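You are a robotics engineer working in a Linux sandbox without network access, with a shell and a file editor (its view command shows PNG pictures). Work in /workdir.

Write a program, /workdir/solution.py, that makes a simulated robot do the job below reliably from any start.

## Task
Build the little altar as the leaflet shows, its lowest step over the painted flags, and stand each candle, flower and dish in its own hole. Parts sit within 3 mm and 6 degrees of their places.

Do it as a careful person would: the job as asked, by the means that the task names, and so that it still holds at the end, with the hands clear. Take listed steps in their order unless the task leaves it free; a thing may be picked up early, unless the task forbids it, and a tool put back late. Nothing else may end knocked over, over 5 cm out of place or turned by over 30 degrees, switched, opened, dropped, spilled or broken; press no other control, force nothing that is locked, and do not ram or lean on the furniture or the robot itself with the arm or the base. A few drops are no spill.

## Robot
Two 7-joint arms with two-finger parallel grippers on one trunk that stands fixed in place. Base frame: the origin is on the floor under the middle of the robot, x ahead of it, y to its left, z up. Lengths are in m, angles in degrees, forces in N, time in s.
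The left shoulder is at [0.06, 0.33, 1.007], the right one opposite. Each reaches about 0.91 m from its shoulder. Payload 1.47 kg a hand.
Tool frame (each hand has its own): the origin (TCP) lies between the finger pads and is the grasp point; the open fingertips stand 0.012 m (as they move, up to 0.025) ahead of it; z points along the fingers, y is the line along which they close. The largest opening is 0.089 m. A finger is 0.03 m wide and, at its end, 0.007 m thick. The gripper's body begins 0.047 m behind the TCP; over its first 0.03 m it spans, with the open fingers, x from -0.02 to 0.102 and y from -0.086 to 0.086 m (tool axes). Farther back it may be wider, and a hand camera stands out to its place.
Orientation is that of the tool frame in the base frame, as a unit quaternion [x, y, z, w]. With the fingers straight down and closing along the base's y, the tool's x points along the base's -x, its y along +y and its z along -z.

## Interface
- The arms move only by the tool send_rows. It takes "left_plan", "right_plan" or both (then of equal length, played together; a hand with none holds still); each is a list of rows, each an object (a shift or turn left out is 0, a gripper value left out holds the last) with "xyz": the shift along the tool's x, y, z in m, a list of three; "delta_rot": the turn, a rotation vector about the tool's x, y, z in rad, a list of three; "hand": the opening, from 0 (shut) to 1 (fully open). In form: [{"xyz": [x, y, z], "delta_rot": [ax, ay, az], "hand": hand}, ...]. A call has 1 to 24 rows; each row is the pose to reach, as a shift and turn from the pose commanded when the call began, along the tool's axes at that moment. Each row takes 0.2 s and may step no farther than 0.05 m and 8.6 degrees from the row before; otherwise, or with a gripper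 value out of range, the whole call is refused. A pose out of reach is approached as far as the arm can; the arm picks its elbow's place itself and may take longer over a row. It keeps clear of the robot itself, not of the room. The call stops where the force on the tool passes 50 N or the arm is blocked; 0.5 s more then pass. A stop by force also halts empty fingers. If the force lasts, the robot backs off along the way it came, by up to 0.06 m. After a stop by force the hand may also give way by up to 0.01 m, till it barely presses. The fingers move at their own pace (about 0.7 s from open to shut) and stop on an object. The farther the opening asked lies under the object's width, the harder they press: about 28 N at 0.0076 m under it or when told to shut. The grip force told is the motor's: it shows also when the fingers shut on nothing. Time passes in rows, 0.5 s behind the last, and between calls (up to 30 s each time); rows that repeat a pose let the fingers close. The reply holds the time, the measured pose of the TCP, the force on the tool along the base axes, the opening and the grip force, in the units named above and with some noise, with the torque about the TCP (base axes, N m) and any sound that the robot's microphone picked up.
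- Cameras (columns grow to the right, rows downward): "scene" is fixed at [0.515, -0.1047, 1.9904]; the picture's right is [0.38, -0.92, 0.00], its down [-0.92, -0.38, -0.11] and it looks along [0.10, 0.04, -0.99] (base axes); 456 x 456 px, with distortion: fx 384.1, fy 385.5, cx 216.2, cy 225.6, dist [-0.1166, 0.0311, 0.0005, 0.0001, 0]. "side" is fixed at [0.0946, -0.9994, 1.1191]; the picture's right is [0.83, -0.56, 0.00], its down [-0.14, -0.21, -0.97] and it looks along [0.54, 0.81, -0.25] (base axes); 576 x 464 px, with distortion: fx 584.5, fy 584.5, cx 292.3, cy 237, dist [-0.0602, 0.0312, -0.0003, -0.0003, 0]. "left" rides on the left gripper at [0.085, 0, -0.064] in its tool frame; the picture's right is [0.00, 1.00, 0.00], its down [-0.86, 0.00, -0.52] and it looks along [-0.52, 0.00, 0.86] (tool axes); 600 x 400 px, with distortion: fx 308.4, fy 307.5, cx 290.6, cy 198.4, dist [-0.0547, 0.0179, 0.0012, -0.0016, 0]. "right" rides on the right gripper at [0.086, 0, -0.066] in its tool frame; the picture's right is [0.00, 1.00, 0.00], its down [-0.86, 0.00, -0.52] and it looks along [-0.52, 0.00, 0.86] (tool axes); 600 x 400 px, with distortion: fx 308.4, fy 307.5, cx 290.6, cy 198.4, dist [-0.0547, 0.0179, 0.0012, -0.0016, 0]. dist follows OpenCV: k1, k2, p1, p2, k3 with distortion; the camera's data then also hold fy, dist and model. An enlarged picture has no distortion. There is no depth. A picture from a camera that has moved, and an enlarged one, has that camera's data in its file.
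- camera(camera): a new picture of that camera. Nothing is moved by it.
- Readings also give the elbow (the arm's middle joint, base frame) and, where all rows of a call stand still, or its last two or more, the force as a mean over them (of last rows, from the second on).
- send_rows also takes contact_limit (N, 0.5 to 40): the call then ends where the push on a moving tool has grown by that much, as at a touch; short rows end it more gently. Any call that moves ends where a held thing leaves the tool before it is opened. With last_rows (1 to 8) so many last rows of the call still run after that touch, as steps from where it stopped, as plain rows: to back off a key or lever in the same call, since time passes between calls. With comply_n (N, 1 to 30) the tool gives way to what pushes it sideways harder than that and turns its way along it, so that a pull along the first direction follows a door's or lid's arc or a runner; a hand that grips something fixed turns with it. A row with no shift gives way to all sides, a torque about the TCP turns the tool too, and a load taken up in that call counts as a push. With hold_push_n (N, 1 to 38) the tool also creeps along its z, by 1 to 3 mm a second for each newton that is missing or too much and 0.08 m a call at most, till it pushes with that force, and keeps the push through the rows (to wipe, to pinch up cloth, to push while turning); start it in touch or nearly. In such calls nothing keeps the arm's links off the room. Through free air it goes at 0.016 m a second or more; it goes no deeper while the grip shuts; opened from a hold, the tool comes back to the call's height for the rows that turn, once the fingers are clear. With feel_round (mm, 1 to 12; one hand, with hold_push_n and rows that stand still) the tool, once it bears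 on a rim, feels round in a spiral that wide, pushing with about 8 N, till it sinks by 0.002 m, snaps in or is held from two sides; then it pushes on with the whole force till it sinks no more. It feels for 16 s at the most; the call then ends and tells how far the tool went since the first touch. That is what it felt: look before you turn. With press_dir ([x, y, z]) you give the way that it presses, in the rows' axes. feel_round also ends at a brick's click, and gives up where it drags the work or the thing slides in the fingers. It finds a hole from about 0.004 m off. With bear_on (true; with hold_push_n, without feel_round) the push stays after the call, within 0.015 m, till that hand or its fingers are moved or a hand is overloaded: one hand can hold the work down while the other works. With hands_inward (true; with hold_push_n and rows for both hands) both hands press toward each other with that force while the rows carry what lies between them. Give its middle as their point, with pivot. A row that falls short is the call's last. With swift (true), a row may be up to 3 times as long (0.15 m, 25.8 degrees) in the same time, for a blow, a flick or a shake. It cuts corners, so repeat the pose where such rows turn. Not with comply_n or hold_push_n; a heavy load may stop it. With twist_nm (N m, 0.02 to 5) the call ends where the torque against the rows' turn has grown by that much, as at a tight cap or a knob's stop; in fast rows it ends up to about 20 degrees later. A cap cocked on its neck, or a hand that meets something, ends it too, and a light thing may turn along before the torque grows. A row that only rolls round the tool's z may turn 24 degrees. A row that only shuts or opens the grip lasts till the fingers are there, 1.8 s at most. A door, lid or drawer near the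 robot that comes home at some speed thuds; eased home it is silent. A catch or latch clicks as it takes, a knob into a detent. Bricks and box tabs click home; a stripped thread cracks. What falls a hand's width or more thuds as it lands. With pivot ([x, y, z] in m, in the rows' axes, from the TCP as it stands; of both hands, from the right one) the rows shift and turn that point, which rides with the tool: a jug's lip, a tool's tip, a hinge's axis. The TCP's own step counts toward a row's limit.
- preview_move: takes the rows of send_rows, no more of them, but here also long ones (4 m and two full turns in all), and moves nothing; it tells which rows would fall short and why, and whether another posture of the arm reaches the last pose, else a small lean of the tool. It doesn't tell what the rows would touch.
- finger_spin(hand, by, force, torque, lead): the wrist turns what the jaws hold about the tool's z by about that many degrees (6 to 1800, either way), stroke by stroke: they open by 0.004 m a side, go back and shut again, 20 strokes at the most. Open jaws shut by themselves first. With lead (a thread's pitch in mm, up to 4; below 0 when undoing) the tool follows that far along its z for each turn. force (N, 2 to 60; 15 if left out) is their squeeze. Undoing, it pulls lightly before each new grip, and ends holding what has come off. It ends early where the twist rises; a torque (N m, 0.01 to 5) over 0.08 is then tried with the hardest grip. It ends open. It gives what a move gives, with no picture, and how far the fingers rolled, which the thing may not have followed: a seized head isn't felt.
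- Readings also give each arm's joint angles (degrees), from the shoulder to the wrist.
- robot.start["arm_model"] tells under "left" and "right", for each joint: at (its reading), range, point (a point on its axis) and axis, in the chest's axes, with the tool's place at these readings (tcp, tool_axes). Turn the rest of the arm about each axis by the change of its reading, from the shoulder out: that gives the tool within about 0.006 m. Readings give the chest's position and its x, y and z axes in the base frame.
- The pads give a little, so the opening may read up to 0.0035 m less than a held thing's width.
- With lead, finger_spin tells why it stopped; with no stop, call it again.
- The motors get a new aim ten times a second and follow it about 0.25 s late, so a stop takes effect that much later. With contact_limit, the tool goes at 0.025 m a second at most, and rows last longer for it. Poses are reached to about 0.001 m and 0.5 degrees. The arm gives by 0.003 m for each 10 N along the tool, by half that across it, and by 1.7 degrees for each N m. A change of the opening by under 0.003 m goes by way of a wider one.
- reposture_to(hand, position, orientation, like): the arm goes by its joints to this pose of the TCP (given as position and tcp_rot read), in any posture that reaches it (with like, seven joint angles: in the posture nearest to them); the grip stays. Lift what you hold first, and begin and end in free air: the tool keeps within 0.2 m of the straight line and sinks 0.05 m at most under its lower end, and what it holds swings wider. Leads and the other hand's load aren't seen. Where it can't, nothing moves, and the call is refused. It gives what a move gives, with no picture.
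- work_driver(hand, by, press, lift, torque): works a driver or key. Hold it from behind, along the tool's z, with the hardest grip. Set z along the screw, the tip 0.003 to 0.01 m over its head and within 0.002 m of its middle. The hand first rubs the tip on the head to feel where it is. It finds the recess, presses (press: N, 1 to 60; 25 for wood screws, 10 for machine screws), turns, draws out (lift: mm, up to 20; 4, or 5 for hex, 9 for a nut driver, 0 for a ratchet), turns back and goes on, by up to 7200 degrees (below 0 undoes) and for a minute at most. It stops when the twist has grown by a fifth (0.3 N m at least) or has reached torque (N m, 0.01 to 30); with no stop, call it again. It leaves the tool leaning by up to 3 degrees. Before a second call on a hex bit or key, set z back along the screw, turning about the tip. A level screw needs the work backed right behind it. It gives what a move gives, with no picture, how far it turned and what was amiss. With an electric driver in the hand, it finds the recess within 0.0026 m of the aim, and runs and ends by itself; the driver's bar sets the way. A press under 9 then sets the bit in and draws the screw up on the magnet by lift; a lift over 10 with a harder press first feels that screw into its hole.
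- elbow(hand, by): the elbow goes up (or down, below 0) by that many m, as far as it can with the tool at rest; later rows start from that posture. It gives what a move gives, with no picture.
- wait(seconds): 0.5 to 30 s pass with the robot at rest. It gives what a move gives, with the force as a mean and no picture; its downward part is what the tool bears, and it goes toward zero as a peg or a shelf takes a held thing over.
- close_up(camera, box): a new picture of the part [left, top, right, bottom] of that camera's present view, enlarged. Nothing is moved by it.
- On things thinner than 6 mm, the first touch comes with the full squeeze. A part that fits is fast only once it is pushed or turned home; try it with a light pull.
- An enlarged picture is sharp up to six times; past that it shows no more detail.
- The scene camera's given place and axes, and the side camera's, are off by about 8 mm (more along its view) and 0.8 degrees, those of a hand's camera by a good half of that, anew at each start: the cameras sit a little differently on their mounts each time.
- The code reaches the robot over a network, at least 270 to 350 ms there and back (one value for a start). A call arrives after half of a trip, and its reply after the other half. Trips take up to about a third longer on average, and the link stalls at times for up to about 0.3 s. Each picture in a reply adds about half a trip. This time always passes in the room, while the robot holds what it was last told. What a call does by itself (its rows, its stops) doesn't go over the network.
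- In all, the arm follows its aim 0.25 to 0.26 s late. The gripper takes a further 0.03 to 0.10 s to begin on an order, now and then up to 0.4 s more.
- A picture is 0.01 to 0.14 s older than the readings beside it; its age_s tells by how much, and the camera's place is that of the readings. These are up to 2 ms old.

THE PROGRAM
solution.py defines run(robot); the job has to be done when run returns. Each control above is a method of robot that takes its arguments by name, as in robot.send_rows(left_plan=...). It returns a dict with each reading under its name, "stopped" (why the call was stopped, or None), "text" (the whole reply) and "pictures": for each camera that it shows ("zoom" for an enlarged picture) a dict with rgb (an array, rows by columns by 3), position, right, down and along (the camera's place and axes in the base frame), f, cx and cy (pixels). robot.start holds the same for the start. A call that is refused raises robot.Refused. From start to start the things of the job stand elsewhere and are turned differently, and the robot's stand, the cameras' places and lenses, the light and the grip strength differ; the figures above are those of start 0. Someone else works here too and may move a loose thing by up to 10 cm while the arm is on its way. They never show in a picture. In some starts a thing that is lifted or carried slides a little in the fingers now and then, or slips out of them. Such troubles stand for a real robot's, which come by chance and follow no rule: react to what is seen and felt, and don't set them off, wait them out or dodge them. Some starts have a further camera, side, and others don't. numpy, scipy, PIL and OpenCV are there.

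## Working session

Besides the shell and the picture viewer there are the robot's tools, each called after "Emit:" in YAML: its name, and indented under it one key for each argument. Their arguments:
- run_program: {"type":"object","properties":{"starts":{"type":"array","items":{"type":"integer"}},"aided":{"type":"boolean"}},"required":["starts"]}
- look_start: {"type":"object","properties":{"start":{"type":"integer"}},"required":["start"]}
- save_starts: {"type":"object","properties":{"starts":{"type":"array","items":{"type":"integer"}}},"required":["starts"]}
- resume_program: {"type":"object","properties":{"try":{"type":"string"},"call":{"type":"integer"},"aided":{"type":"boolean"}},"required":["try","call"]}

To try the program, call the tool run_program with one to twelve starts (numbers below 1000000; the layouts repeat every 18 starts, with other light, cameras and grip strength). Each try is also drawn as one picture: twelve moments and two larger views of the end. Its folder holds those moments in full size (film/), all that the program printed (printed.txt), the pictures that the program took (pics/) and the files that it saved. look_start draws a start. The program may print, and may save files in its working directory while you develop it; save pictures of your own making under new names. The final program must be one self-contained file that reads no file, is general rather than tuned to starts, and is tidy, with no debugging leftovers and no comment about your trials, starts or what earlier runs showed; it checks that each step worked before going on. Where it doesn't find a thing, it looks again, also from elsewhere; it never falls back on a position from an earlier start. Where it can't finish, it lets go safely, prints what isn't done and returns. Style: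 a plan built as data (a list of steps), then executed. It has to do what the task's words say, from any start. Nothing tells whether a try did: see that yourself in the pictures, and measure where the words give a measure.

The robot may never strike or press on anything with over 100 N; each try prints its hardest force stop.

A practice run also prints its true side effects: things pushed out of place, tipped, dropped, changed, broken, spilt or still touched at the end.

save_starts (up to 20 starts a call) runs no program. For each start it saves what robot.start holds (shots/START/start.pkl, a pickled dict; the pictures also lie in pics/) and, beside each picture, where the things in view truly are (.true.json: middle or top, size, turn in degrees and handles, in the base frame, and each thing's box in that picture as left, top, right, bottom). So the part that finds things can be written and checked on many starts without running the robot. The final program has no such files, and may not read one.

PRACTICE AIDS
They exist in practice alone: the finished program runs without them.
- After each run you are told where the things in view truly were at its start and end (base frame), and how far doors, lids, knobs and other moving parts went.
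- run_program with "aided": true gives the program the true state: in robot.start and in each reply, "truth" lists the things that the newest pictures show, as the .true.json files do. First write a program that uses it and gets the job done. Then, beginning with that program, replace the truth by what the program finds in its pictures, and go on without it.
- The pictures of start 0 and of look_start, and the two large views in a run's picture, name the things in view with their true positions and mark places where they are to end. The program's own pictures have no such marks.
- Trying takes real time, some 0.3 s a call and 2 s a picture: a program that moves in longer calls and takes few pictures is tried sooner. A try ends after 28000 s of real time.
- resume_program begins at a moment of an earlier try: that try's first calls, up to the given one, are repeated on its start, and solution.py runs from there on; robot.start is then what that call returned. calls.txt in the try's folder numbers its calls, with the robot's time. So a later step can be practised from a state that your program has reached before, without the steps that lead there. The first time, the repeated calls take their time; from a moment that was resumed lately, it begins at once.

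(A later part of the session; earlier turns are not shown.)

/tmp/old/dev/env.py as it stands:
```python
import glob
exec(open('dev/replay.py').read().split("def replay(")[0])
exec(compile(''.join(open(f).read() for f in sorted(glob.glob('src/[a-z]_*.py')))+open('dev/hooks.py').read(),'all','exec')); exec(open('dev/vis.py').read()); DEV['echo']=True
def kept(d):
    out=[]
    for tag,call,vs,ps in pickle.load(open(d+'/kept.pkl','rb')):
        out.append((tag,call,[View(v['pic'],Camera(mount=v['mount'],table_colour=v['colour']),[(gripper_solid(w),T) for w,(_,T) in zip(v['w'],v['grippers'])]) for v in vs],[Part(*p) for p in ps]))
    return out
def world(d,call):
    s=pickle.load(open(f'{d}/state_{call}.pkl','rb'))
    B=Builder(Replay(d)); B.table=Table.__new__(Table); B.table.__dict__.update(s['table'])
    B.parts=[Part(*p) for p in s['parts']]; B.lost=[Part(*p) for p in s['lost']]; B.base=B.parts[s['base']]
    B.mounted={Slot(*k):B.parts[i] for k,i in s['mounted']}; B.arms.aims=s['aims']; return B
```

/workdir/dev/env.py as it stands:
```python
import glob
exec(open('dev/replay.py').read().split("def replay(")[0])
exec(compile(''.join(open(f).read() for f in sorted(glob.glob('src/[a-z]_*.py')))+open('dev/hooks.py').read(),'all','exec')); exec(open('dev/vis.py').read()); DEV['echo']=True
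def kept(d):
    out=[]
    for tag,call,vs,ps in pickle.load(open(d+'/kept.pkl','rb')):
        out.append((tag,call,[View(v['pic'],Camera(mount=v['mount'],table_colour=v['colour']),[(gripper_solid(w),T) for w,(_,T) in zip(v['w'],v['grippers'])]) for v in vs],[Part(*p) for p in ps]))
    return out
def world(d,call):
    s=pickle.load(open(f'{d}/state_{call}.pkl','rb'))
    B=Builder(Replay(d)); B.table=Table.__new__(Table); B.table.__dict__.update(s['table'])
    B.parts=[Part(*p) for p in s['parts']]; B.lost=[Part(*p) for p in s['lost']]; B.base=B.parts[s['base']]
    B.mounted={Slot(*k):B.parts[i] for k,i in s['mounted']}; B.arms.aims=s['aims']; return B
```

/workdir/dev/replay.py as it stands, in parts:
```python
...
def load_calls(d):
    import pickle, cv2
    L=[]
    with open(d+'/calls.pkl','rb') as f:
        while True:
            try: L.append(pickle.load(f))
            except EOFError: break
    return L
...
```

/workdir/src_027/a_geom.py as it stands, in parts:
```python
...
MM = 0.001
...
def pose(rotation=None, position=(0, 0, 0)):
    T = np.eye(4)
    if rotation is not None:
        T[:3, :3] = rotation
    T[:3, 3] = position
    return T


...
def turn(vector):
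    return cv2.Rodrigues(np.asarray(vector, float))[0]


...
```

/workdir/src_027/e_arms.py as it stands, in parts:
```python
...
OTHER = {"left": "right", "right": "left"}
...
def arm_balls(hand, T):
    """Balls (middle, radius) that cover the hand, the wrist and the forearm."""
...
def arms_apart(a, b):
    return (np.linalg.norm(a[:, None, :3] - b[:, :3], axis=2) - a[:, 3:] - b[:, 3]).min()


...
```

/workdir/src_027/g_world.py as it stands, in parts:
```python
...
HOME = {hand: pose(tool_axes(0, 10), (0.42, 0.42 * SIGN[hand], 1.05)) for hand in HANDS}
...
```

Emit:
run_program:
  starts: [265,266,267,268,269,270,271,272,273,274,275,276]
  aided: true

```text
start 265: the program ran to its end; ended at 695 s after 327 calls; force stops 0; side effects: none; picture: runs/028_start265/film.png
truly, at the start (base frame, m): altar base middle [0.759, -0.037, 0.751], turned -90.0 degrees; stepped side middle [0.845, -0.272, 0.8], turned -90.0 degrees; stepped side middle [0.845, -0.328, 0.8], turned -90.0 degrees; altar step middle [0.702, 0.164, 0.756], turned 4.0 degrees; altar step middle [0.737, 0.391, 0.754], turned 5.0 degrees; altar step middle [0.701, 0.266, 0.756], turned 0.0 degrees; wooden cross middle [0.695, -0.32, 0.799], turned -90.0 degrees; arch post middle [0.645, -0.27, 0.791], turned -90.0 degrees; potted marigold middle [0.695, -0.27, 0.772], turned -90.0 degrees; altar candle middle [0.645, -0.32, 0.773], turned -90.0 degrees; altar candle middle [0.595, -0.32, 0.773], turned -90.0 degrees; gourd bowl middle [0.61, 0.059, 0.753], turned -83.0 degrees; arch post middle [0.645, -0.37, 0.791], turned -90.0 degrees; potted marigold middle [0.695, -0.37, 0.772], turned -90.0 degrees; altar candle middle [0.595, -0.27, 0.773], turned -90.0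 degrees; altar candle middle [0.595, -0.37, 0.773], turned -90.0 degrees
truly, at the end (base frame, m): altar base middle [0.628, -0.055, 0.751], turned -91.0 degrees; stepped side middle [0.629, 0.045, 0.802], turned -91.0 degrees; stepped side middle [0.626, -0.155, 0.802], turned -91.0 degrees; altar step middle [0.568, -0.054, 0.796], turned -91.0 degrees; altar step middle [0.628, -0.056, 0.826], turned -91.0 degrees; altar step middle [0.688, -0.056, 0.856], turned -91.0 degrees; wooden cross middle [0.695, -0.32, 0.799], turned -90.0 degrees; arch post middle [0.645, -0.27, 0.791], turned -90.0 degrees; potted marigold middle [0.695, -0.27, 0.772], turned -90.0 degrees; altar candle middle [0.645, -0.32, 0.773], turned -90.0 degrees; altar candle middle [0.595, -0.32, 0.773], turned -90.0 degrees; gourd bowl middle [0.573, 0.475, 0.753], turned -40.0 degrees; arch post middle [0.645, -0.37, 0.791], turned -90.0 degrees; potted marigold middle [0.695, -0.37, 0.772], turned -90.0 degrees; altar candle middle [0.595, -0.27, 0.773], turned -90.0 degrees; altar candle middle [0.595, -0.37, 0.773], turned -90.0 degrees
Trouble in the step mount: the purple step slipped out of the fingers
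Trouble in the step mount: the orange step slipped out of the fingers
The altar is built.

start 266: the program ran to its end; ended at 631 s after 298 calls; force stops 2, the hardest at 56 N; side effects: none; picture: runs/028_start266/film.png
truly, at the start (base frame, m): altar base middle [0.772, -0.058, 0.751], turned -77.0 degrees; stepped side middle [0.845, -0.272, 0.8], turned -90.0 degrees; stepped side middle [0.845, -0.328, 0.8], turned -90.0 degrees; altar step middle [0.719, 0.17, 0.756], turned 1.0 degrees; altar step middle [0.736, 0.343, 0.756], turned 0.0 degrees; altar step middle [0.72, 0.263, 0.756], turned 2.0 degrees; wooden cross middle [0.695, -0.32, 0.799], turned -90.0 degrees; arch post middle [0.645, -0.27, 0.791], turned -90.0 degrees; potted marigold middle [0.695, -0.27, 0.772], turned -90.0 degrees; altar candle middle [0.645, -0.32, 0.773], turned -90.0 degrees; altar candle middle [0.595, -0.32, 0.773], turned -90.0 degrees; gourd bowl middle [0.588, -0.004, 0.753], turned -91.0 degrees; arch post middle [0.645, -0.37, 0.791], turned -90.0 degrees; potted marigold middle [0.695, -0.37, 0.772], turned -90.0 degrees; altar candle middle [0.595, -0.27, 0.773], turned -90.0 degrees; altar candle middle [0.595, -0.37, 0.773], turned -90.0 degrees
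truly, at the end (base frame, m): altar base middle [0.626, -0.068, 0.751], turned -90.0 degrees; stepped side middle [0.627, 0.032, 0.802], turned -90.0 degrees; stepped side middle [0.625, -0.168, 0.802], turned -90.0 degrees; altar step middle [0.566, -0.068, 0.796], turned -91.0 degrees; altar step middle [0.626, -0.068, 0.826], turned -91.0 degrees; altar step middle [0.686, -0.068, 0.856], turned -91.0 degrees; wooden cross middle [0.695, -0.32, 0.799], turned -90.0 degrees; arch post middle [0.645, -0.27, 0.791], turned -90.0 degrees; potted marigold middle [0.695, -0.27, 0.772], turned -90.0 degrees; altar candle middle [0.645, -0.32, 0.773], turned -90.0 degrees; altar candle middle [0.595, -0.32, 0.773], turned -90.0 degrees; gourd bowl middle [0.572, 0.436, 0.753], turned -41.0 degrees; arch post middle [0.645, -0.37, 0.791], turned -90.0 degrees; potted marigold middle [0.695, -0.37, 0.772], turned -90.0 degrees; altar candle middle [0.595, -0.27, 0.773], turned -90.0 degrees; altar candle middle [0.595, -0.37, 0.773], turned -90.0 degrees
Trouble in the step mount: the purple step slipped out of the fingers
Trouble in the step mount: the left hand was stopped: stopped in row 4 (right hand): the force on the tool passed its limit at 51 N (the readings are from after the stop) (hand on the other arm); the commanded pose is now the measured one
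Trouble in the step mount: the left hand was stopped: stopped in row 4 (left hand): the force on the tool passed its limit at 56 N (the readings are from after the stop) (hand on the other arm); the commanded pose is now the measured one
The altar is built.

start 267: the program ran to its end; ended at 613 s after 285 calls; force stops 0; side effects: none; picture: runs/028_start267/film.png
truly, at the start (base frame, m): altar base middle [0.789, -0.062, 0.751], turned -70.0 degrees; stepped side middle [0.845, -0.272, 0.8], turned -90.0 degrees; stepped side middle [0.845, -0.328, 0.8], turned -90.0 degrees; altar step middle [0.741, 0.161, 0.756], turned 1.0 degrees; altar step middle [0.74, 0.393, 0.754], turned -1.0 degrees; altar step middle [0.758, 0.268, 0.756], turned 0.0 degrees; wooden cross middle [0.695, -0.32, 0.799], turned -90.0 degrees; arch post middle [0.645, -0.27, 0.791], turned -90.0 degrees; potted marigold middle [0.695, -0.27, 0.772], turned -90.0 degrees; altar candle middle [0.645, -0.32, 0.773], turned -90.0 degrees; altar candle middle [0.595, -0.32, 0.773], turned -90.0 degrees; gourd bowl middle [0.585, 0.071, 0.753], turned -76.0 degrees; arch post middle [0.645, -0.37, 0.791], turned -90.0 degrees; potted marigold middle [0.695, -0.37, 0.772], turned -90.0 degrees; altar candle middle [0.595, -0.27, 0.773], turned -90.0 degrees; altar candle middle [0.595, -0.37, 0.773], turned -90.0 degrees
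truly, at the end (base frame, m): altar base middle [0.628, -0.061, 0.751], turned -91.0 degrees; stepped side middle [0.626, -0.161, 0.802], turned -91.0 degrees; stepped side middle [0.629, 0.039, 0.802], turned -91.0 degrees; altar step middle [0.568, -0.06, 0.796], turned -91.0 degrees; altar step middle [0.628, -0.06, 0.826], turned -91.0 degrees; altar step middle [0.688, -0.062, 0.856], turned -91.0 degrees; wooden cross middle [0.695, -0.32, 0.799], turned -90.0 degrees; arch post middle [0.645, -0.27, 0.791], turned -90.0 degrees; potted marigold middle [0.695, -0.27, 0.772], turned -90.0 degrees; altar candle middle [0.645, -0.32, 0.773], turned -90.0 degrees; altar candle middle [0.595, -0.32, 0.773], turned -90.0 degrees; gourd bowl middle [0.568, 0.474, 0.753], turned -30.0 degrees; arch post middle [0.645, -0.37, 0.791], turned -90.0 degrees; potted marigold middle [0.695, -0.37, 0.772], turned -90.0 degrees; altar candle middle [0.595, -0.27, 0.773], turned -90.0 degrees; altar candle middle [0.595, -0.37, 0.773], turned -90.0 degrees
Trouble in the step mount: the orange step slipped out of the fingers
The altar is built.

start 268: the program ran to its end; ended at 593 s after 289 calls; force stops 0; side effects: none; picture: runs/028_start268/film.png
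truly, at the start (base frame, m): altar base middle [0.807, -0.025, 0.751], turned -93.0 degrees; stepped side middle [0.845, -0.272, 0.8], turned -90.0 degrees; stepped side middle [0.845, -0.328, 0.8], turned -90.0 degrees; altar step middle [0.722, 0.175, 0.756], turned 0.0 degrees; altar step middle [0.773, 0.373, 0.756], turned -1.0 degrees; altar step middle [0.737, 0.285, 0.756], turned -2.0 degrees; wooden cross middle [0.695, -0.32, 0.799], turned -90.0 degrees; arch post middle [0.645, -0.27, 0.791], turned -90.0 degrees; potted marigold middle [0.695, -0.27, 0.772], turned -90.0 degrees; altar candle middle [0.645, -0.32, 0.773], turned -90.0 degrees; altar candle middle [0.595, -0.32, 0.773], turned -90.0 degrees; gourd bowl middle [0.598, 0.091, 0.753], turned -119.0 degrees; arch post middle [0.645, -0.37, 0.791], turned -90.0 degrees; potted marigold middle [0.695, -0.37, 0.772], turned -90.0 degrees; altar candle middle [0.595, -0.27, 0.773], turned -90.0 degrees; altar candle middle [0.595, -0.37, 0.773], turned -90.0 degrees
truly, at the end (base frame, m): altar base middle [0.628, -0.059, 0.751], turned -91.0 degrees; stepped side middle [0.626, -0.159, 0.802], turned -91.0 degrees; stepped side middle [0.629, 0.041, 0.802], turned -91.0 degrees; altar step middle [0.567, -0.059, 0.796], turned -91.0 degrees; altar step middle [0.628, -0.06, 0.826], turned -91.0 degrees; altar step middle [0.688, -0.061, 0.856], turned -91.0 degrees; wooden cross middle [0.695, -0.32, 0.799], turned -90.0 degrees; arch post middle [0.645, -0.27, 0.791], turned -90.0 degrees; potted marigold middle [0.695, -0.27, 0.772], turned -90.0 degrees; altar candle middle [0.645, -0.32, 0.773], turned -90.0 degrees; altar candle middle [0.595, -0.32, 0.773], turned -90.0 degrees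; gourd bowl middle [0.569, 0.377, 0.753], turned -87.0 degrees; arch post middle [0.645, -0.37, 0.791], turned -90.0 degrees; potted marigold middle [0.695, -0.37, 0.772], turned -90.0 degrees; altar candle middle [0.595, -0.27, 0.773], turned -90.0 degrees; altar candle middle [0.595, -0.37, 0.773], turned -90.0 degrees
Trouble in the step mount: the pink step slipped out of the fingers
The altar is built.

start 269: the program ran to its end; ended at 617 s after 291 calls; force stops 0; side effects: none; picture: runs/028_start269/film.png
truly, at the start (base frame, m): altar base middle [0.791, -0.053, 0.751], turned -115.0 degrees; stepped side middle [0.845, -0.272, 0.8], turned -90.0 degrees; stepped side middle [0.845, -0.328, 0.8], turned -90.0 degrees; altar step middle [0.701, 0.171, 0.756], turned 2.0 degrees; altar step middle [0.722, 0.371, 0.756], turned -1.0 degrees; altar step middle [0.701, 0.258, 0.756], turned 1.0 degrees; wooden cross middle [0.695, -0.32, 0.799], turned -90.0 degrees; arch post middle [0.645, -0.27, 0.791], turned -90.0 degrees; potted marigold middle [0.695, -0.27, 0.772], turned -90.0 degrees; altar candle middle [0.645, -0.32, 0.773], turned -90.0 degrees; altar candle middle [0.595, -0.32, 0.773], turned -90.0 degrees; gourd bowl middle [0.59, 0.083, 0.753], turned -86.0 degrees; arch post middle [0.645, -0.37, 0.791], turned -90.0 degrees; potted marigold middle [0.695, -0.37, 0.772], turned -90.0 degrees; altar candle middle [0.595, -0.27, 0.773], turned -90.0 degrees; altar candle middle [0.595, -0.37, 0.773], turned -90.0 degrees
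truly, at the end (base frame, m): altar base middle [0.628, -0.059, 0.751], turned -91.0 degrees; stepped side middle [0.627, -0.159, 0.802], turned -91.0 degrees; stepped side middle [0.63, 0.041, 0.802], turned -91.0 degrees; altar step middle [0.568, -0.059, 0.796], turned -91.0 degrees; altar step middle [0.628, -0.059, 0.826], turned -91.0 degrees; altar step middle [0.689, -0.06, 0.856], turned -91.0 degrees; wooden cross middle [0.695, -0.32, 0.799], turned -90.0 degrees; arch post middle [0.645, -0.27, 0.791], turned -90.0 degrees; potted marigold middle [0.695, -0.27, 0.772], turned -90.0 degrees; altar candle middle [0.645, -0.32, 0.773], turned -90.0 degrees; altar candle middle [0.595, -0.32, 0.773], turned -90.0 degrees; gourd bowl middle [0.572, 0.461, 0.753], turned -42.0 degrees; arch post middle [0.645, -0.37, 0.791], turned -90.0 degrees; potted marigold middle [0.695, -0.37, 0.772], turned -90.0 degrees; altar candle middle [0.595, -0.27, 0.773], turned -90.0 degrees; altar candle middle [0.595, -0.37, 0.773], turned -90.0 degrees
Trouble in the step mount: the pink step slipped out of the fingers
The altar is built.

start 270: the program ran to its end; ended at 417 s after 205 calls; force stops 3, the hardest at 64 N; side effects: none; picture: runs/028_start270/film.png
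truly, at the start (base frame, m): altar base middle [0.764, -0.029, 0.751], turned -91.0 degrees; stepped side middle [0.845, -0.272, 0.8], turned -90.0 degrees; stepped side middle [0.845, -0.328, 0.8], turned -90.0 degrees; altar step middle [0.723, 0.167, 0.756], turned 0.0 degrees; altar step middle [0.741, 0.369, 0.756], turned 5.0 degrees; altar step middle [0.776, 0.261, 0.756], turned 2.0 degrees; wooden cross middle [0.695, -0.32, 0.799], turned -90.0 degrees; arch post middle [0.645, -0.27, 0.791], turned -90.0 degrees; potted marigold middle [0.695, -0.27, 0.772], turned -90.0 degrees; altar candle middle [0.645, -0.32, 0.773], turned -90.0 degrees; altar candle middle [0.595, -0.32, 0.773], turned -90.0 degrees; gourd bowl middle [0.592, 0.076, 0.753], turned -71.0 degrees; arch post middle [0.645, -0.37, 0.791], turned -90.0 degrees; potted marigold middle [0.695, -0.37, 0.772], turned -90.0 degrees; altar candle middle [0.595, -0.27, 0.773], turned -90.0 degrees; altar candle middle [0.595, -0.37, 0.773], turned -90.0 degrees
truly, at the end (base frame, m): altar base middle [0.628, -0.07, 0.751], turned -91.0 degrees; stepped side middle [0.629, 0.03, 0.802], turned -91.0 degrees; stepped side middle [0.626, -0.171, 0.802], turned -91.0 degrees; altar step middle [0.706, 0.118, 0.765], turned -63.0 degrees; altar step middle [0.741, 0.369, 0.756], turned 5.0 degrees; altar step middle [0.776, 0.261, 0.756], turned 2.0 degrees; wooden cross middle [0.695, -0.32, 0.799], turned -90.0 degrees; arch post middle [0.645, -0.27, 0.791], turned -90.0 degrees; potted marigold middle [0.695, -0.27, 0.772], turned -90.0 degrees; altar candle middle [0.645, -0.32, 0.773], turned -90.0 degrees; altar candle middle [0.595, -0.32, 0.773], turned -90.0 degrees; gourd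 bowl middle [0.568, 0.256, 0.753], turned -57.0 degrees; arch post middle [0.645, -0.37, 0.791], turned -90.0 degrees; potted marigold middle [0.695, -0.37, 0.772], turned -90.0 degrees; altar candle middle [0.595, -0.27, 0.773], turned -90.0 degrees; altar candle middle [0.595, -0.37, 0.773], turned -90.0 degrees
Trouble in the step mount: the right hand was stopped: out of reach
Trouble in the step mount: the right hand was stopped: out of reach
Trouble in the step mount: the right hand was stopped: out of reach
Trouble in the step mount: the right hand was stopped: out of reach
Trouble in the step mount: the right hand was stopped: out of reach
Trouble in the step mount: the right hand was stopped: out of reach
Trouble in the step mount: the right hand was stopped: out of reach
Trouble in the step mount: the right hand was stopped: out of reach
Trouble in the step mount: the right hand was stopped: out of reach
Trouble in the step mount: the right hand was stopped: out of reach
Trouble in the step withdraw: the right hand was stopped: out of reach
Trouble in the step withdraw: the right hand was stopped: out of reach
Trouble in the step withdraw: the left hand was stopped: stopped in row 3 (left hand): the force on the tool passed its limit at 64 N (the readings are from after the stop) (hand on the other arm); the commanded pose is now the measured one
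Trouble in the step withdraw: the left hand was stopped: stopped in row 4 (left hand): the force on the tool passed its limit at 54 N (the readings are from after the stop) (hand on the other arm); the commanded pose is now the measured one
Trouble in the step withdraw: the left hand was stopped: stopped in row 4 (right hand): the force on the tool passed its limit at 50 N (the readings are from after the stop); the commanded pose is now the measured one
Stopped, because the right hand was stopped: out of reach. Not done:
   mount purple step at (-60, 0, 52)
   mount orange step at (0, 0, 82)
   mount pink step at (60, 0, 112)

start 271: the program ran to its end; ended at 457 s after 225 calls; force stops 1, the hardest at 57 N; side effects: none; picture: runs/028_start271/film.png
truly, at the start (base frame, m): altar base middle [0.795, -0.028, 0.751], turned -90.0 degrees; stepped side middle [0.845, -0.272, 0.8], turned -90.0 degrees; stepped side middle [0.845, -0.328, 0.8], turned -90.0 degrees; altar step middle [0.74, 0.163, 0.756], turned 1.0 degrees; altar step middle [0.74, 0.347, 0.756], turned 0.0 degrees; altar step middle [0.72, 0.257, 0.756], turned 5.0 degrees; wooden cross middle [0.695, -0.32, 0.799], turned -90.0 degrees; arch post middle [0.645, -0.27, 0.791], turned -90.0 degrees; potted marigold middle [0.695, -0.27, 0.772], turned -90.0 degrees; altar candle middle [0.645, -0.32, 0.773], turned -90.0 degrees; altar candle middle [0.595, -0.32, 0.773], turned -90.0 degrees; gourd bowl middle [0.597, 0.074, 0.753], turned -109.0 degrees; arch post middle [0.645, -0.37, 0.791], turned -90.0 degrees; potted marigold middle [0.695, -0.37, 0.772], turned -90.0 degrees; altar candle middle [0.595, -0.27, 0.773], turned -90.0 degrees; altar candle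 middle [0.595, -0.37, 0.773], turned -90.0 degrees
truly, at the end (base frame, m): altar base middle [0.629, -0.059, 0.751], turned -91.0 degrees; stepped side middle [0.627, -0.159, 0.802], turned -91.0 degrees; stepped side middle [0.631, 0.041, 0.802], turned -91.0 degrees; altar step middle [0.739, 0.13, 0.751], turned -27.0 degrees; altar step middle [0.74, 0.347, 0.756], turned 0.0 degrees; altar step middle [0.72, 0.258, 0.756], turned 4.0 degrees; wooden cross middle [0.695, -0.32, 0.799], turned -90.0 degrees; arch post middle [0.645, -0.27, 0.791], turned -90.0 degrees; potted marigold middle [0.695, -0.27, 0.772], turned -90.0 degrees; altar candle middle [0.645, -0.32, 0.773], turned -90.0 degrees; altar candle middle [0.595, -0.32, 0.773], turned -90.0 degrees; gourd bowl middle [0.653, 0.437, 0.753], turned -67.0 degrees; arch post middle [0.645, -0.37, 0.791], turned -90.0 degrees; potted marigold middle [0.695, -0.37, 0.772], turned -90.0 degrees; altar candle middle [0.595, -0.27, 0.773], turned -90.0 degrees; altar candle middle [0.595, -0.37, 0.773], turned -90.0 degrees
Trouble in the step draw_base: the cream bowl isn't where it was
Trouble in the step mount: the right hand was stopped: out of reach
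Trouble in the step mount: the right hand was stopped: out of reach
Trouble in the step mount: the right hand was stopped: out of reach
Trouble in the step mount: the right hand was stopped: out of reach
Trouble in the step mount: the right hand was stopped: out of reach
Trouble in the step mount: the right hand was stopped: out of reach
Trouble in the step mount: the right hand was stopped: out of reach
Trouble in the step mount: the right hand was stopped: out of reach
Trouble in the step mount: the right hand was stopped: out of reach
Trouble in the step mount: the right hand was stopped: out of reach
Trouble in the step withdraw: the right hand was stopped: out of reach
Trouble in the step withdraw: the right hand was stopped: out of reach
Trouble in the step withdraw: the left hand was stopped: stopped in row 4 (right hand): the force on the tool passed its limit at 57 N (the readings are from after the stop) (hand on the other arm); the commanded pose is now the measured one
Stopped, because the right hand was stopped: out of reach. Not done:
   mount purple step at (-60, 0, 52)
   mount orange step at (0, 0, 82)
   mount pink step at (60, 0, 112)

start 272: the program ran to its end; ended at 817 s after 387 calls; force stops 0; side effects: none; picture: runs/028_start272/film.png
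truly, at the start (base frame, m): altar base middle [0.796, -0.053, 0.751], turned -103.0 degrees; stepped side middle [0.845, -0.272, 0.8], turned -90.0 degrees; stepped side middle [0.845, -0.328, 0.8], turned -90.0 degrees; altar step middle [0.742, 0.174, 0.756], turned -3.0 degrees; altar step middle [0.683, 0.344, 0.754], turned 2.0 degrees; altar step middle [0.779, 0.26, 0.756], turned 1.0 degrees; wooden cross middle [0.695, -0.32, 0.799], turned -90.0 degrees; arch post middle [0.645, -0.27, 0.791], turned -90.0 degrees; potted marigold middle [0.695, -0.27, 0.772], turned -90.0 degrees; altar candle middle [0.645, -0.32, 0.773], turned -90.0 degrees; altar candle middle [0.595, -0.32, 0.773], turned -90.0 degrees; gourd bowl middle [0.562, 0.067, 0.753], turned -83.0 degrees; arch post middle [0.645, -0.37, 0.791], turned -90.0 degrees; potted marigold middle [0.695, -0.37, 0.772], turned -90.0 degrees; altar candle middle [0.595, -0.27, 0.773], turned -90.0 degrees; altar candle middle [0.595, -0.37, 0.773], turned -90.0 degrees
truly, at the end (base frame, m): altar base middle [0.629, -0.061, 0.751], turned -91.0 degrees; stepped side middle [0.627, -0.161, 0.802], turned -91.0 degrees; stepped side middle [0.631, 0.038, 0.802], turned -91.0 degrees; altar step middle [0.568, -0.06, 0.796], turned -91.0 degrees; altar step middle [0.628, -0.061, 0.826], turned -91.0 degrees; altar step middle [0.688, -0.063, 0.856], turned -91.0 degrees; wooden cross middle [0.695, -0.32, 0.799], turned -90.0 degrees; arch post middle [0.645, -0.27, 0.791], turned -90.0 degrees; potted marigold middle [0.695, -0.27, 0.772], turned -90.0 degrees; altar candle middle [0.645, -0.32, 0.773], turned -90.0 degrees; altar candle middle [0.595, -0.32, 0.773], turned -90.0 degrees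; gourd bowl middle [0.569, 0.436, 0.753], turned -42.0 degrees; arch post middle [0.645, -0.37, 0.791], turned -90.0 degrees; potted marigold middle [0.695, -0.37, 0.772], turned -90.0 degrees; altar candle middle [0.595, -0.27, 0.773], turned -90.0 degrees; altar candle middle [0.595, -0.37, 0.773], turned -90.0 degrees
Trouble in the step mount: the orange step slipped out of the fingers
Trouble in the step mount: the orange step isn't to be seen
The altar is built.

start 273: the program ran to its end; ended at 632 s after 292 calls; force stops 0; side effects: none; picture: runs/028_start273/film.png
truly, at the start (base frame, m): altar base middle [0.79, -0.061, 0.751], turned -92.0 degrees; stepped side middle [0.845, -0.272, 0.8], turned -90.0 degrees; stepped side middle [0.845, -0.328, 0.8], turned -90.0 degrees; altar step middle [0.737, 0.144, 0.756], turned -1.0 degrees; altar step middle [0.703, 0.343, 0.756], turned 1.0 degrees; altar step middle [0.706, 0.246, 0.756], turned 1.0 degrees; wooden cross middle [0.695, -0.32, 0.799], turned -90.0 degrees; arch post middle [0.645, -0.27, 0.791], turned -90.0 degrees; potted marigold middle [0.695, -0.27, 0.772], turned -90.0 degrees; altar candle middle [0.645, -0.32, 0.773], turned -90.0 degrees; altar candle middle [0.595, -0.32, 0.773], turned -90.0 degrees; gourd bowl middle [0.64, 0.061, 0.753], turned -90.0 degrees; arch post middle [0.645, -0.37, 0.791], turned -90.0 degrees; potted marigold middle [0.695, -0.37, 0.772], turned -90.0 degrees; altar candle middle [0.595, -0.27, 0.773], turned -90.0 degrees; altar candle middle [0.595, -0.37, 0.773], turned -90.0 degrees
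truly, at the end (base frame, m): altar base middle [0.626, -0.066, 0.751], turned -91.0 degrees; stepped side middle [0.628, 0.034, 0.802], turned -91.0 degrees; stepped side middle [0.625, -0.166, 0.802], turned -91.0 degrees; altar step middle [0.567, -0.064, 0.796], turned -91.0 degrees; altar step middle [0.627, -0.065, 0.826], turned -91.0 degrees; altar step middle [0.687, -0.066, 0.856], turned -91.0 degrees; wooden cross middle [0.695, -0.32, 0.799], turned -90.0 degrees; arch post middle [0.645, -0.27, 0.791], turned -90.0 degrees; potted marigold middle [0.695, -0.27, 0.772], turned -90.0 degrees; altar candle middle [0.645, -0.32, 0.773], turned -90.0 degrees; altar candle middle [0.595, -0.32, 0.773], turned -90.0 degrees; gourd bowl middle [0.643, 0.436, 0.753], turned -60.0 degrees; arch post middle [0.645, -0.37, 0.791], turned -90.0 degrees; potted marigold middle [0.695, -0.37, 0.772], turned -90.0 degrees; altar candle middle [0.595, -0.27, 0.773], turned -90.0 degrees; altar candle middle [0.595, -0.37, 0.773], turned -90.0 degrees
Trouble in the step mount: the orange step slipped out of the fingers
The altar is built.

start 274: the program ran to its end; ended at 1212 s after 526 calls; force stops 0; side effects: none; picture: runs/028_start274/film.png
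truly, at the start (base frame, m): altar base middle [0.756, -0.061, 0.751], turned -86.0 degrees; stepped side middle [0.845, -0.272, 0.8], turned -90.0 degrees; stepped side middle [0.845, -0.328, 0.8], turned -90.0 degrees; altar step middle [0.7, 0.156, 0.756], turned -1.0 degrees; altar step middle [0.74, 0.347, 0.756], turned 0.0 degrees; altar step middle [0.723, 0.254, 0.756], turned 3.0 degrees; wooden cross middle [0.695, -0.32, 0.799], turned -90.0 degrees; arch post middle [0.645, -0.27, 0.791], turned -90.0 degrees; potted marigold middle [0.695, -0.27, 0.772], turned -90.0 degrees; altar candle middle [0.645, -0.32, 0.773], turned -90.0 degrees; altar candle middle [0.595, -0.32, 0.773], turned -90.0 degrees; gourd bowl middle [0.558, 0.063, 0.753], turned -84.0 degrees; arch post middle [0.645, -0.37, 0.791], turned -90.0 degrees; potted marigold middle [0.695, -0.37, 0.772], turned -90.0 degrees; altar candle middle [0.595, -0.27, 0.773], turned -90.0 degrees; altar candle middle [0.595, -0.37, 0.773], turned -90.0 degrees
truly, at the end (base frame, m): altar base middle [0.626, -0.07, 0.751], turned -91.0 degrees; stepped side middle [0.627, 0.03, 0.802], turned -91.0 degrees; stepped side middle [0.625, -0.17, 0.802], turned -91.0 degrees; altar step middle [0.566, -0.069, 0.796], turned -91.0 degrees; altar step middle [0.626, -0.07, 0.826], turned -91.0 degrees; altar step middle [0.686, -0.07, 0.856], turned -91.0 degrees; wooden cross middle [0.695, -0.32, 0.799], turned -90.0 degrees; arch post middle [0.645, -0.27, 0.791], turned -90.0 degrees; potted marigold middle [0.695, -0.27, 0.772], turned -90.0 degrees; altar candle middle [0.645, -0.32, 0.773], turned -90.0 degrees; altar candle middle [0.595, -0.32, 0.773], turned -90.0 degrees; gourd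 bowl middle [0.571, 0.437, 0.753], turned -49.0 degrees; arch post middle [0.645, -0.37, 0.791], turned -90.0 degrees; potted marigold middle [0.695, -0.37, 0.772], turned -90.0 degrees; altar candle middle [0.595, -0.27, 0.773], turned -90.0 degrees; altar candle middle [0.595, -0.37, 0.773], turned -90.0 degrees
Trouble in the step mount: the pink step slipped out of the fingers
Trouble in the step mount: the pink step couldn't be lifted from where it lay
Trouble in the step mount: the pink step isn't to be seen
Trouble in the step mount: the pink step couldn't be lifted from where it lay
Trouble in the step mount: the pink step couldn't be lifted from where it lay
Trouble in the step mount: the pink step couldn't be lifted from where it lay
Trouble in the step mount: the pink step couldn't be lifted from where it lay
The altar is built.

start 275: the program ran to its end; ended at 612 s after 283 calls; force stops 0; side effects: none; picture: runs/028_start275/film.png
truly, at the start (base frame, m): altar base middle [0.775, -0.053, 0.751], turned -78.0 degrees; stepped side middle [0.845, -0.272, 0.8], turned -90.0 degrees; stepped side middle [0.845, -0.328, 0.8], turned -90.0 degrees; altar step middle [0.758, 0.167, 0.756], turned 4.0 degrees; altar step middle [0.76, 0.393, 0.754], turned -4.0 degrees; altar step middle [0.72, 0.299, 0.756], turned -1.0 degrees; wooden cross middle [0.695, -0.32, 0.799], turned -90.0 degrees; arch post middle [0.645, -0.27, 0.791], turned -90.0 degrees; potted marigold middle [0.695, -0.27, 0.772], turned -90.0 degrees; altar candle middle [0.645, -0.32, 0.773], turned -90.0 degrees; altar candle middle [0.595, -0.32, 0.773], turned -90.0 degrees; gourd bowl middle [0.602, 0.009, 0.753], turned -79.0 degrees; arch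 post middle [0.645, -0.37, 0.791], turned -90.0 degrees; potted marigold middle [0.695, -0.37, 0.772], turned -90.0 degrees; altar candle middle [0.595, -0.27, 0.773], turned -90.0 degrees; altar candle middle [0.595, -0.37, 0.773], turned -90.0 degrees
truly, at the end (base frame, m): altar base middle [0.627, -0.061, 0.751], turned -91.0 degrees; stepped side middle [0.627, 0.039, 0.802], turned -91.0 degrees; stepped side middle [0.626, -0.162, 0.802], turned -91.0 degrees; altar step middle [0.566, -0.061, 0.796], turned -90.0 degrees; altar step middle [0.627, -0.061, 0.826], turned -90.0 degrees; altar step middle [0.687, -0.063, 0.856], turned -90.0 degrees; wooden cross middle [0.695, -0.32, 0.799], turned -90.0 degrees; arch post middle [0.645, -0.27, 0.791], turned -90.0 degrees; potted marigold middle [0.695, -0.27, 0.772], turned -90.0 degrees; altar candle middle [0.645, -0.32, 0.773], turned -90.0 degrees; altar candle middle [0.595, -0.32, 0.773], turned -90.0 degrees; gourd bowl middle [0.57, 0.459, 0.753], turned -32.0 degrees; arch post middle [0.645, -0.37, 0.791], turned -90.0 degrees; potted marigold middle [0.695, -0.37, 0.772], turned -90.0 degrees; altar candle middle [0.595, -0.27, 0.773], turned -90.0 degrees; altar candle middle [0.595, -0.37, 0.773], turned -90.0 degrees
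Trouble in the step mount: the pink step slipped out of the fingers
The altar is built.

start 276: the program ran to its end; ended at 629 s after 290 calls; force stops 0; side effects: none; picture: runs/028_start276/film.png
truly, at the start (base frame, m): altar base middle [0.796, -0.059, 0.751], turned -74.0 degrees; stepped side middle [0.845, -0.272, 0.8], turned -90.0 degrees; stepped side middle [0.845, -0.328, 0.8], turned -90.0 degrees; altar step middle [0.755, 0.159, 0.756], turned 0.0 degrees; altar step middle [0.74, 0.347, 0.756], turned 0.0 degrees; altar step middle [0.778, 0.248, 0.756], turned -4.0 degrees; wooden cross middle [0.695, -0.32, 0.799], turned -90.0 degrees; arch post middle [0.645, -0.27, 0.791], turned -90.0 degrees; potted marigold middle [0.695, -0.27, 0.772], turned -90.0 degrees; altar candle middle [0.645, -0.32, 0.773], turned -90.0 degrees; altar candle middle [0.595, -0.32, 0.773], turned -90.0 degrees; gourd bowl middle [0.593, 0.06, 0.753], turned -71.0 degrees; arch post middle [0.645, -0.37, 0.791], turned -90.0 degrees; potted marigold middle [0.695, -0.37, 0.772], turned -90.0 degrees; altar candle middle [0.595, -0.27, 0.773], turned -90.0 degrees; altar candle middle [0.595, -0.37, 0.773], turned -90.0 degrees
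truly, at the end (base frame, m): altar base middle [0.627, -0.059, 0.751], turned -91.0 degrees; stepped side middle [0.625, -0.159, 0.802], turned -91.0 degrees; stepped side middle [0.628, 0.041, 0.802], turned -91.0 degrees; altar step middle [0.566, -0.059, 0.796], turned -91.0 degrees; altar step middle [0.627, -0.059, 0.826], turned -91.0 degrees; altar step middle [0.686, -0.06, 0.856], turned -91.0 degrees; wooden cross middle [0.695, -0.32, 0.799], turned -90.0 degrees; arch post middle [0.645, -0.27, 0.791], turned -90.0 degrees; potted marigold middle [0.695, -0.27, 0.772], turned -90.0 degrees; altar candle middle [0.645, -0.32, 0.773], turned -90.0 degrees; altar candle middle [0.595, -0.32, 0.773], turned -90.0 degrees; gourd bowl middle [0.567, 0.231, 0.753], turned -58.0 degrees; arch post middle [0.645, -0.37, 0.791], turned -90.0 degrees; potted marigold middle [0.695, -0.37, 0.772], turned -90.0 degrees; altar candle middle [0.595, -0.27, 0.773], turned -90.0 degrees; altar candle middle [0.595, -0.37, 0.773], turned -90.0 degrees
Trouble in the step mount: the orange step slipped out of the fingers
The altar is built.
```

```bash
cd /workdir; for s in 266 270 271; do echo == $s; sed -n '/== mount purple/,$p' runs/028_start$s/log.txt | cut -c1-230 | head -22; done
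```

```text
== 266
[176 p43 383s c47] == mount purple step at (-60, 0, 52)
[176 p43 383s c47] take purple step left 0.7 <0.718 0.171 0.767 yaw1 lean0 sp48 q[ 0 58 15]> <0.565 -0.067 0.806 yaw-90 lean0 sp81 q[  0  56 -52]>
[179 p44 389s c47] refit purple step 0.97 (0.5 -0.3 0.6|0.1 -0.1 -0.0)
[182 p45 393s c47] refit purple step 0.95 (-0.0 -0.3 -0.1|-0.1 0.1 0.0)
[185 p46 397s c47] refit purple step 0.89 (0.0 -0.2 0.2|0.6 0.3 -0.0)
[186 p46 400s c47] grip 0.0558 [0.1, -0.3, 0.8] (-0.1 -2.4 -1.2|0.1 0.2 0.3)
[188 p46 405s c48] DROP 2 8 20 [0.659 0.088 0.914]
[191 p46 415s c48] TROUBLE the purple step slipped out of the fingers 
[192 p46 417s c48] STOP stopped in row 4 (right hand): the force on the tool passed its limit at 51 N (the readings are from after the stop) (hand on the other arm); the commanded pose is now the measured one
[192 p46 417s c48] TROUBLE the left hand was stopped: stopped in row 4 (right hand): the force on the tool passed its limit at 51 N (the readings are from after the stop) (hand on the other arm); the commanded pose is now the meas
[194 p46 420s c48] STOP stopped in row 4 (left hand): the force on the tool passed its limit at 56 N (the readings are from after the stop) (hand on the other arm); the commanded pose is now the measured one
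[194 p46 420s c48] TROUBLE the left hand was stopped: stopped in row 4 (left hand): the force on the tool passed its limit at 56 N (the readings are from after the stop) (hand on the other arm); the commanded pose is now the measu
[211 p50 457s c49] settled 0.05 (5.8 1.7 -30.8|-12.8 14.2 -0.1)
[211 p50 457s c52] seek purple step 0 0.753 [((0.9), array([0.665, 0.102, 0.764]))]
[211 p50 457s c52] goal [ 0.624 -0.065  0.741] (-1.2 2.1 0.1|0.0 -0.0 0.3)
[211 p50 457s c53] take purple step left 4.6 <0.618 0.130 0.773 yaw-30 lean-16 sp58 q[  4  74 -14]> <0.565 -0.013 0.810 yaw-90 lean-20 sp59 q[-16  74 -44]>
[214 p51 468s c53] refit purple step 0.96 (1.1 -0.3 0.2|-0.1 -0.0 -0.1)
[217 p52 472s c53] refit purple step 0.95 (-0.2 0.0 -0.2|-0.0 0.0 -0.0)
[220 p53 477s c53] refit purple step 0.91 (-0.2 -0.1 -0.2|-0.2 0.2 0.0)
[221 p53 479s c53] grip 0.0561 [0.8, -0.2, 0.0] (0.4 0.6 -0.8|-0.1 0.0 0.1)
[226 p53 495s c53] watch ('left', 'right') <0.644 -0.144 0.916 yaw-45 lean-32 sp21 q[25 97 51]>
[229 p55 496s c54]   trial 0.78 230 (-0.1 0.2 0.6|-0.4 -0.4 -0.2)
== 270
[167 p41 356s c47] == mount purple step at (-60, 0, 52)
[167 p41 356s c47] take purple step left 0.7 <0.722 0.166 0.765 yaw-0 lean0 sp43 q[ 0 59 14]> <0.567 -0.070 0.804 yaw-91 lean0 sp77 q[  0  56 -53]>
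[170 p42 363s c47] refit purple step 0.97 (0.6 -0.3 0.4|-0.2 0.0 -0.0)
[173 p43 366s c47] refit purple step 0.95 (0.1 -0.1 -0.0|0.2 0.1 0.0)
[176 p44 370s c47] refit purple step 0.9 (0.1 -0.2 0.0|-0.3 0.1 0.0)
[177 p44 373s c47] grip 0.0559 [0.2, -0.2, -0.1] (0.7 1.6 -0.2|-0.0 -0.0 -0.2)
[179 p44 378s c48] TEXT left hand out of reach, approached as far as the arm can: row 9 (row 9: the arm would meet the other arm; short by 0.004 m and 1.0 degrees)
[179 p44 378s c48] DROP 2 12 20 [0.668 0.097 0.911]
[182 p44 382s c48] TEXT right hand out of reach, approached as far as the arm can: row 1 (row 1: the arm would meet the other arm; short by 0.006 m and 0.0 degrees)
[182 p44 382s c48] TROUBLE the right hand was stopped: out of reach 
[182 p44 382s c48] goal [ 0.624 -0.07   0.739] (-3.2 1.2 0.5|0.0 0.0 0.9)
[183 p44 383s c48] TEXT right hand out of reach, approached as far as the arm can: row 1 (row 1: the arm would meet the other arm; short by 0.01 m and 0.0 degrees)
[183 p44 383s c48] TROUBLE the right hand was stopped: out of reach 
[183 p44 383s c48] goal [ 0.624 -0.07   0.739] (-3.2 1.2 0.5|0.0 0.0 0.9)
[184 p44 384s c48] TEXT right hand out of reach, approached as far as the arm can: row 1 (row 1: the arm would meet the other arm; short by 0.011 m and 0.0 degrees)
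[184 p44 384s c48] TROUBLE the right hand was stopped: out of reach 
[184 p44 384s c48] goal [ 0.624 -0.07   0.739] (-3.2 1.2 0.5|0.0 0.0 0.9)
[185 p44 385s c48] TEXT right hand out of reach, approached as far as the arm can: row 1 (row 1: the arm would meet the other arm; short by 0.009 m and 0.0 degrees)
[185 p44 385s c48] TROUBLE the right hand was stopped: out of reach 
[185 p44 385s c48] goal [ 0.624 -0.07   0.739] (-3.2 1.2 0.5|0.0 0.0 0.9)
[186 p44 386s c48] TEXT right hand out of reach, approached as far as the arm can: row 1 (row 1: the arm would meet the other arm; short by 0.01 m and 0.0 degrees)
[186 p44 386s c48] TROUBLE the right hand was stopped: out of reach 
== 271
[190 p48 400s c51] == mount purple step at (-60, 0, 52)
[190 p48 400s c51] take purple step left 1.1 <0.739 0.161 0.767 yaw1 lean10 sp65 q[-3 43 18]> <0.568 -0.060 0.807 yaw-91 lean10 sp107 q[ 12  46 -63]>
[193 p49 406s c51] refit purple step 0.97 (-0.2 0.4 -0.0|0.1 -0.0 -0.0)
[196 p50 409s c51] refit purple step 0.97 (-0.1 0.3 -0.3|0.3 0.0 0.0)
[199 p51 414s c52] refit purple step 0.91 (0.6 0.3 0.1|0.4 0.3 0.0)
[200 p51 416s c52] grip 0.0558 [0.3, 0.1, 0.0] (-0.3 0.6 1.1|-0.2 -0.3 -0.0)
[202 p51 421s c52] TEXT left hand out of reach, approached as far as the arm can: row 9 (row 9: the arm would meet the other arm; short by 0.013 m and 4.0 degrees)
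[202 p51 421s c52] DROP 2 9 20 [0.68  0.098 0.915]
[205 p51 424s c52] TEXT right hand out of reach, approached as far as the arm can: row 1 (row 1: the arm would meet the other arm; short by 0.011 m and 0.0 degrees)
[205 p51 424s c52] TROUBLE the right hand was stopped: out of reach 
[205 p51 424s c52] goal [ 0.624 -0.06   0.74 ] (-4.4 0.6 -0.2|0.0 0.0 1.0)
[206 p51 426s c52] TEXT right hand out of reach, approached as far as the arm can: row 1 (row 1: the arm would meet the other arm; short by 0.013 m and 0.0 degrees)
[206 p51 426s c52] TROUBLE the right hand was stopped: out of reach 
[206 p51 426s c52] goal [ 0.624 -0.06   0.74 ] (-4.4 0.6 -0.2|0.0 0.0 1.0)
[207 p51 427s c52] TEXT right hand out of reach, approached as far as the arm can: row 1 (row 1: the arm would meet the other arm; short by 0.012 m and 0.0 degrees)
[207 p51 427s c52] TROUBLE the right hand was stopped: out of reach 
[207 p51 427s c52] goal [ 0.624 -0.06   0.74 ] (-4.4 0.6 -0.2|0.0 0.0 1.0)
[208 p51 428s c52] TEXT right hand out of reach, approached as far as the arm can: row 1 (row 1: the arm would meet the other arm; short by 0.013 m and 0.0 degrees)
[208 p51 428s c52] TROUBLE the right hand was stopped: out of reach 
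[208 p51 428s c52] goal [ 0.624 -0.06   0.74 ] (-4.4 0.6 -0.2|0.0 0.0 1.0)
[209 p51 429s c52] TEXT right hand out of reach, approached as far as the arm can: row 1 (row 1: the arm would meet the other arm; short by 0.012 m and 0.0 degrees)
[209 p51 429s c52] TROUBLE the right hand was stopped: out of reach 
```

```bash
cd /workdir && cat > /tmp/t6.py <<'E'
exec(open('dev/env.py').read())
def T_of(r,h): return pose(Rotation.from_quat(r[h+'_tcp_rot']).as_matrix(), r[h+'_position'])
for d in sys.argv[1:]:
    L=load_calls(d); st=dict(L[0][2]); worst=[]
    for i,(n,kw,r) in enumerate(L[1:],1):
        if n=='send_rows':
            h='left' if 'left_plan' in kw else 'right'; A=T_of(st,h); o=arm_balls(OTHER[h],T_of(st,OTHER[h]))
            P=[A@pose(turn(row['delta_rot']),row['xyz']) for row in kw[h+'_plan']]
            a=[arms_apart(arm_balls(h,T),o) for T in [A]+P[::2]]
            home=np.linalg.norm(P[-1][:3,3]-HOME[h][:3,3])<.02
            worst.append((round(min(a)/MM),round(a[0]/MM),i,h[0],'H'*bool(home)))
        if isinstance(r,dict): st.update(r)
    print(os.path.basename(d),sorted(worst)[:4])
E
python3 /tmp/t6.py runs/028_start{265,266,270,271,272,274} runs/023_start* > /tmp/o1 & python3 /tmp/t6.py runs/027_start*  runs/020_start13* runs/026_start24*; wait; cat /tmp/o1
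```

```text
027_start255 [(39, 39, 64, 'r', ''), (39, 40, 63, 'r', ''), (39, 42, 66, 'r', ''), (40, 489, 59, 'l', '')]
027_start256 [(17, 17, 194, 'l', ''), (18, 356, 191, 'l', ''), (37, 37, 64, 'r', ''), (37, 37, 195, 'l', '')]
027_start257 [(39, 39, 63, 'r', ''), (40, 40, 64, 'r', ''), (40, 40, 65, 'r', ''), (40, 491, 59, 'l', '')]
027_start258 [(36, 36, 64, 'r', ''), (36, 37, 63, 'r', ''), (36, 40, 66, 'r', ''), (36, 504, 59, 'l', '')]
027_start259 [(39, 39, 64, 'r', ''), (39, 39, 66, 'r', ''), (39, 40, 63, 'r', ''), (39, 482, 59, 'l', '')]
027_start260 [(40, 40, 64, 'r', ''), (40, 42, 63, 'r', ''), (40, 43, 66, 'r', ''), (40, 474, 59, 'l', '')]
027_start261 [(38, 494, 59, 'l', ''), (39, 39, 63, 'r', ''), (39, 39, 64, 'r', ''), (40, 43, 66, 'r', '')]
027_start262 [(34, 34, 63, 'r', ''), (34, 34, 64, 'r', ''), (34, 488, 59, 'l', ''), (35, 40, 66, 'r', '')]
027_start263 [(37, 41, 66, 'r', ''), (37, 45, 70, 'l', ''), (38, 38, 64, 'r', ''), (38, 39, 63, 'r', '')]
027_start264 [(39, 39, 63, 'r', ''), (39, 486, 59, 'l', ''), (40, 40, 64, 'r', ''), (40, 43, 66, 'r', '')]
028_start265 [(12, 23, 291, 'l', ''), (16, 16, 292, 'l', ''), (16, 16, 293, 'l', ''), (23, 28, 319, 'l', '')]
028_start266 [(-49, 35, 188, 'l', ''), (-44, -44, 195, 'l', 'H'), (-43, -43, 191, 'l', ''), (-43, -40, 194, 'l', 'H')]
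028_start270 [(-99, 31, 179, 'l', ''), (-48, -41, 184, 'r', ''), (-48, -41, 185, 'r', ''), (-48, -41, 186, 'r', '')]
028_start271 [(-69, 10, 202, 'l', ''), (-49, -43, 217, 'l', ''), (-48, -43, 206, 'r', ''), (-48, -43, 207, 'r', '')]
028_start272 [(10, 10, 178, 'l', ''), (11, 11, 179, 'l', ''), (11, 29, 175, 'l', ''), (18, 37, 190, 'l', '')]
028_start274 [(11, 30, 194, 'l', ''), (18, 18, 195, 'l', ''), (18, 18, 196, 'l', ''), (24, 235, 188, 'r', '')]
023_start148 [(11, 30, 194, 'l', ''), (12, 24, 247, 'l', ''), (12, 25, 415, 'r', ''), (15, 33, 253, 'r', '')]
023_start150 [(-2, -2, 210, 'l', ''), (-2, -2, 211, 'l', ''), (-2, 19, 207, 'l', ''), (8, 8, 212, 'r', 'H')]
023_start151 [(7, 7, 186, 'l', ''), (7, 7, 187, 'l', ''), (7, 26, 183, 'l', ''), (7, 27, 414, 'r', '')]
023_start152 [(10, 30, 407, 'r', ''), (11, 19, 176, 'l', ''), (12, 12, 173, 'l', ''), (12, 12, 179, 'l', '')]
023_start153 [(10, 27, 408, 'r', ''), (11, 29, 191, 'l', ''), (13, 25, 248, 'l', ''), (15, 34, 254, 'r', '')]
023_start154 [(9, 29, 415, 'r', ''), (10, 27, 196, 'l', ''), (16, 16, 416, 'r', ''), (16, 16, 417, 'r', '')]
023_start155 [(20, 20, 177, 'l', ''), (20, 34, 298, 'r', ''), (20, 63, 403, 'l', ''), (21, 21, 178, 'l', '')]
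023_start156 [(-2, 19, 174, 'l', ''), (0, 0, 177, 'l', ''), (0, 0, 178, 'l', ''), (4, 28, 378, 'r', '')]
023_start157 [(14, 33, 229, 'l', ''), (19, 33, 307, 'r', ''), (20, 20, 230, 'l', ''), (20, 20, 231, 'l', '')]
023_start70005 [(3, 3, 178, 'l', ''), (3, 3, 179, 'l', ''), (3, 18, 175, 'l', ''), (12, 12, 180, 'r', 'H')]
023_start70006 [(12, 29, 407, 'r', ''), (12, 31, 194, 'l', ''), (18, 18, 195, 'l', ''), (18, 18, 196, 'l', '')]
023_start70008 [(0, 0, 178, 'l', ''), (0, 0, 179, 'l', ''), (1, 23, 175, 'l', ''), (10, 10, 180, 'r', 'H')]Traceback (most recent call last):
  File "/tmp/t6.py", line 4, in <module>
    L=load_calls(d); st=dict(L[0][2]); worst=[]
  File "<string>", line 6, in load_calls
FileNotFoundError: [Errno 2] No such file or directory: 'runs/020_start134/calls.pkl'
```

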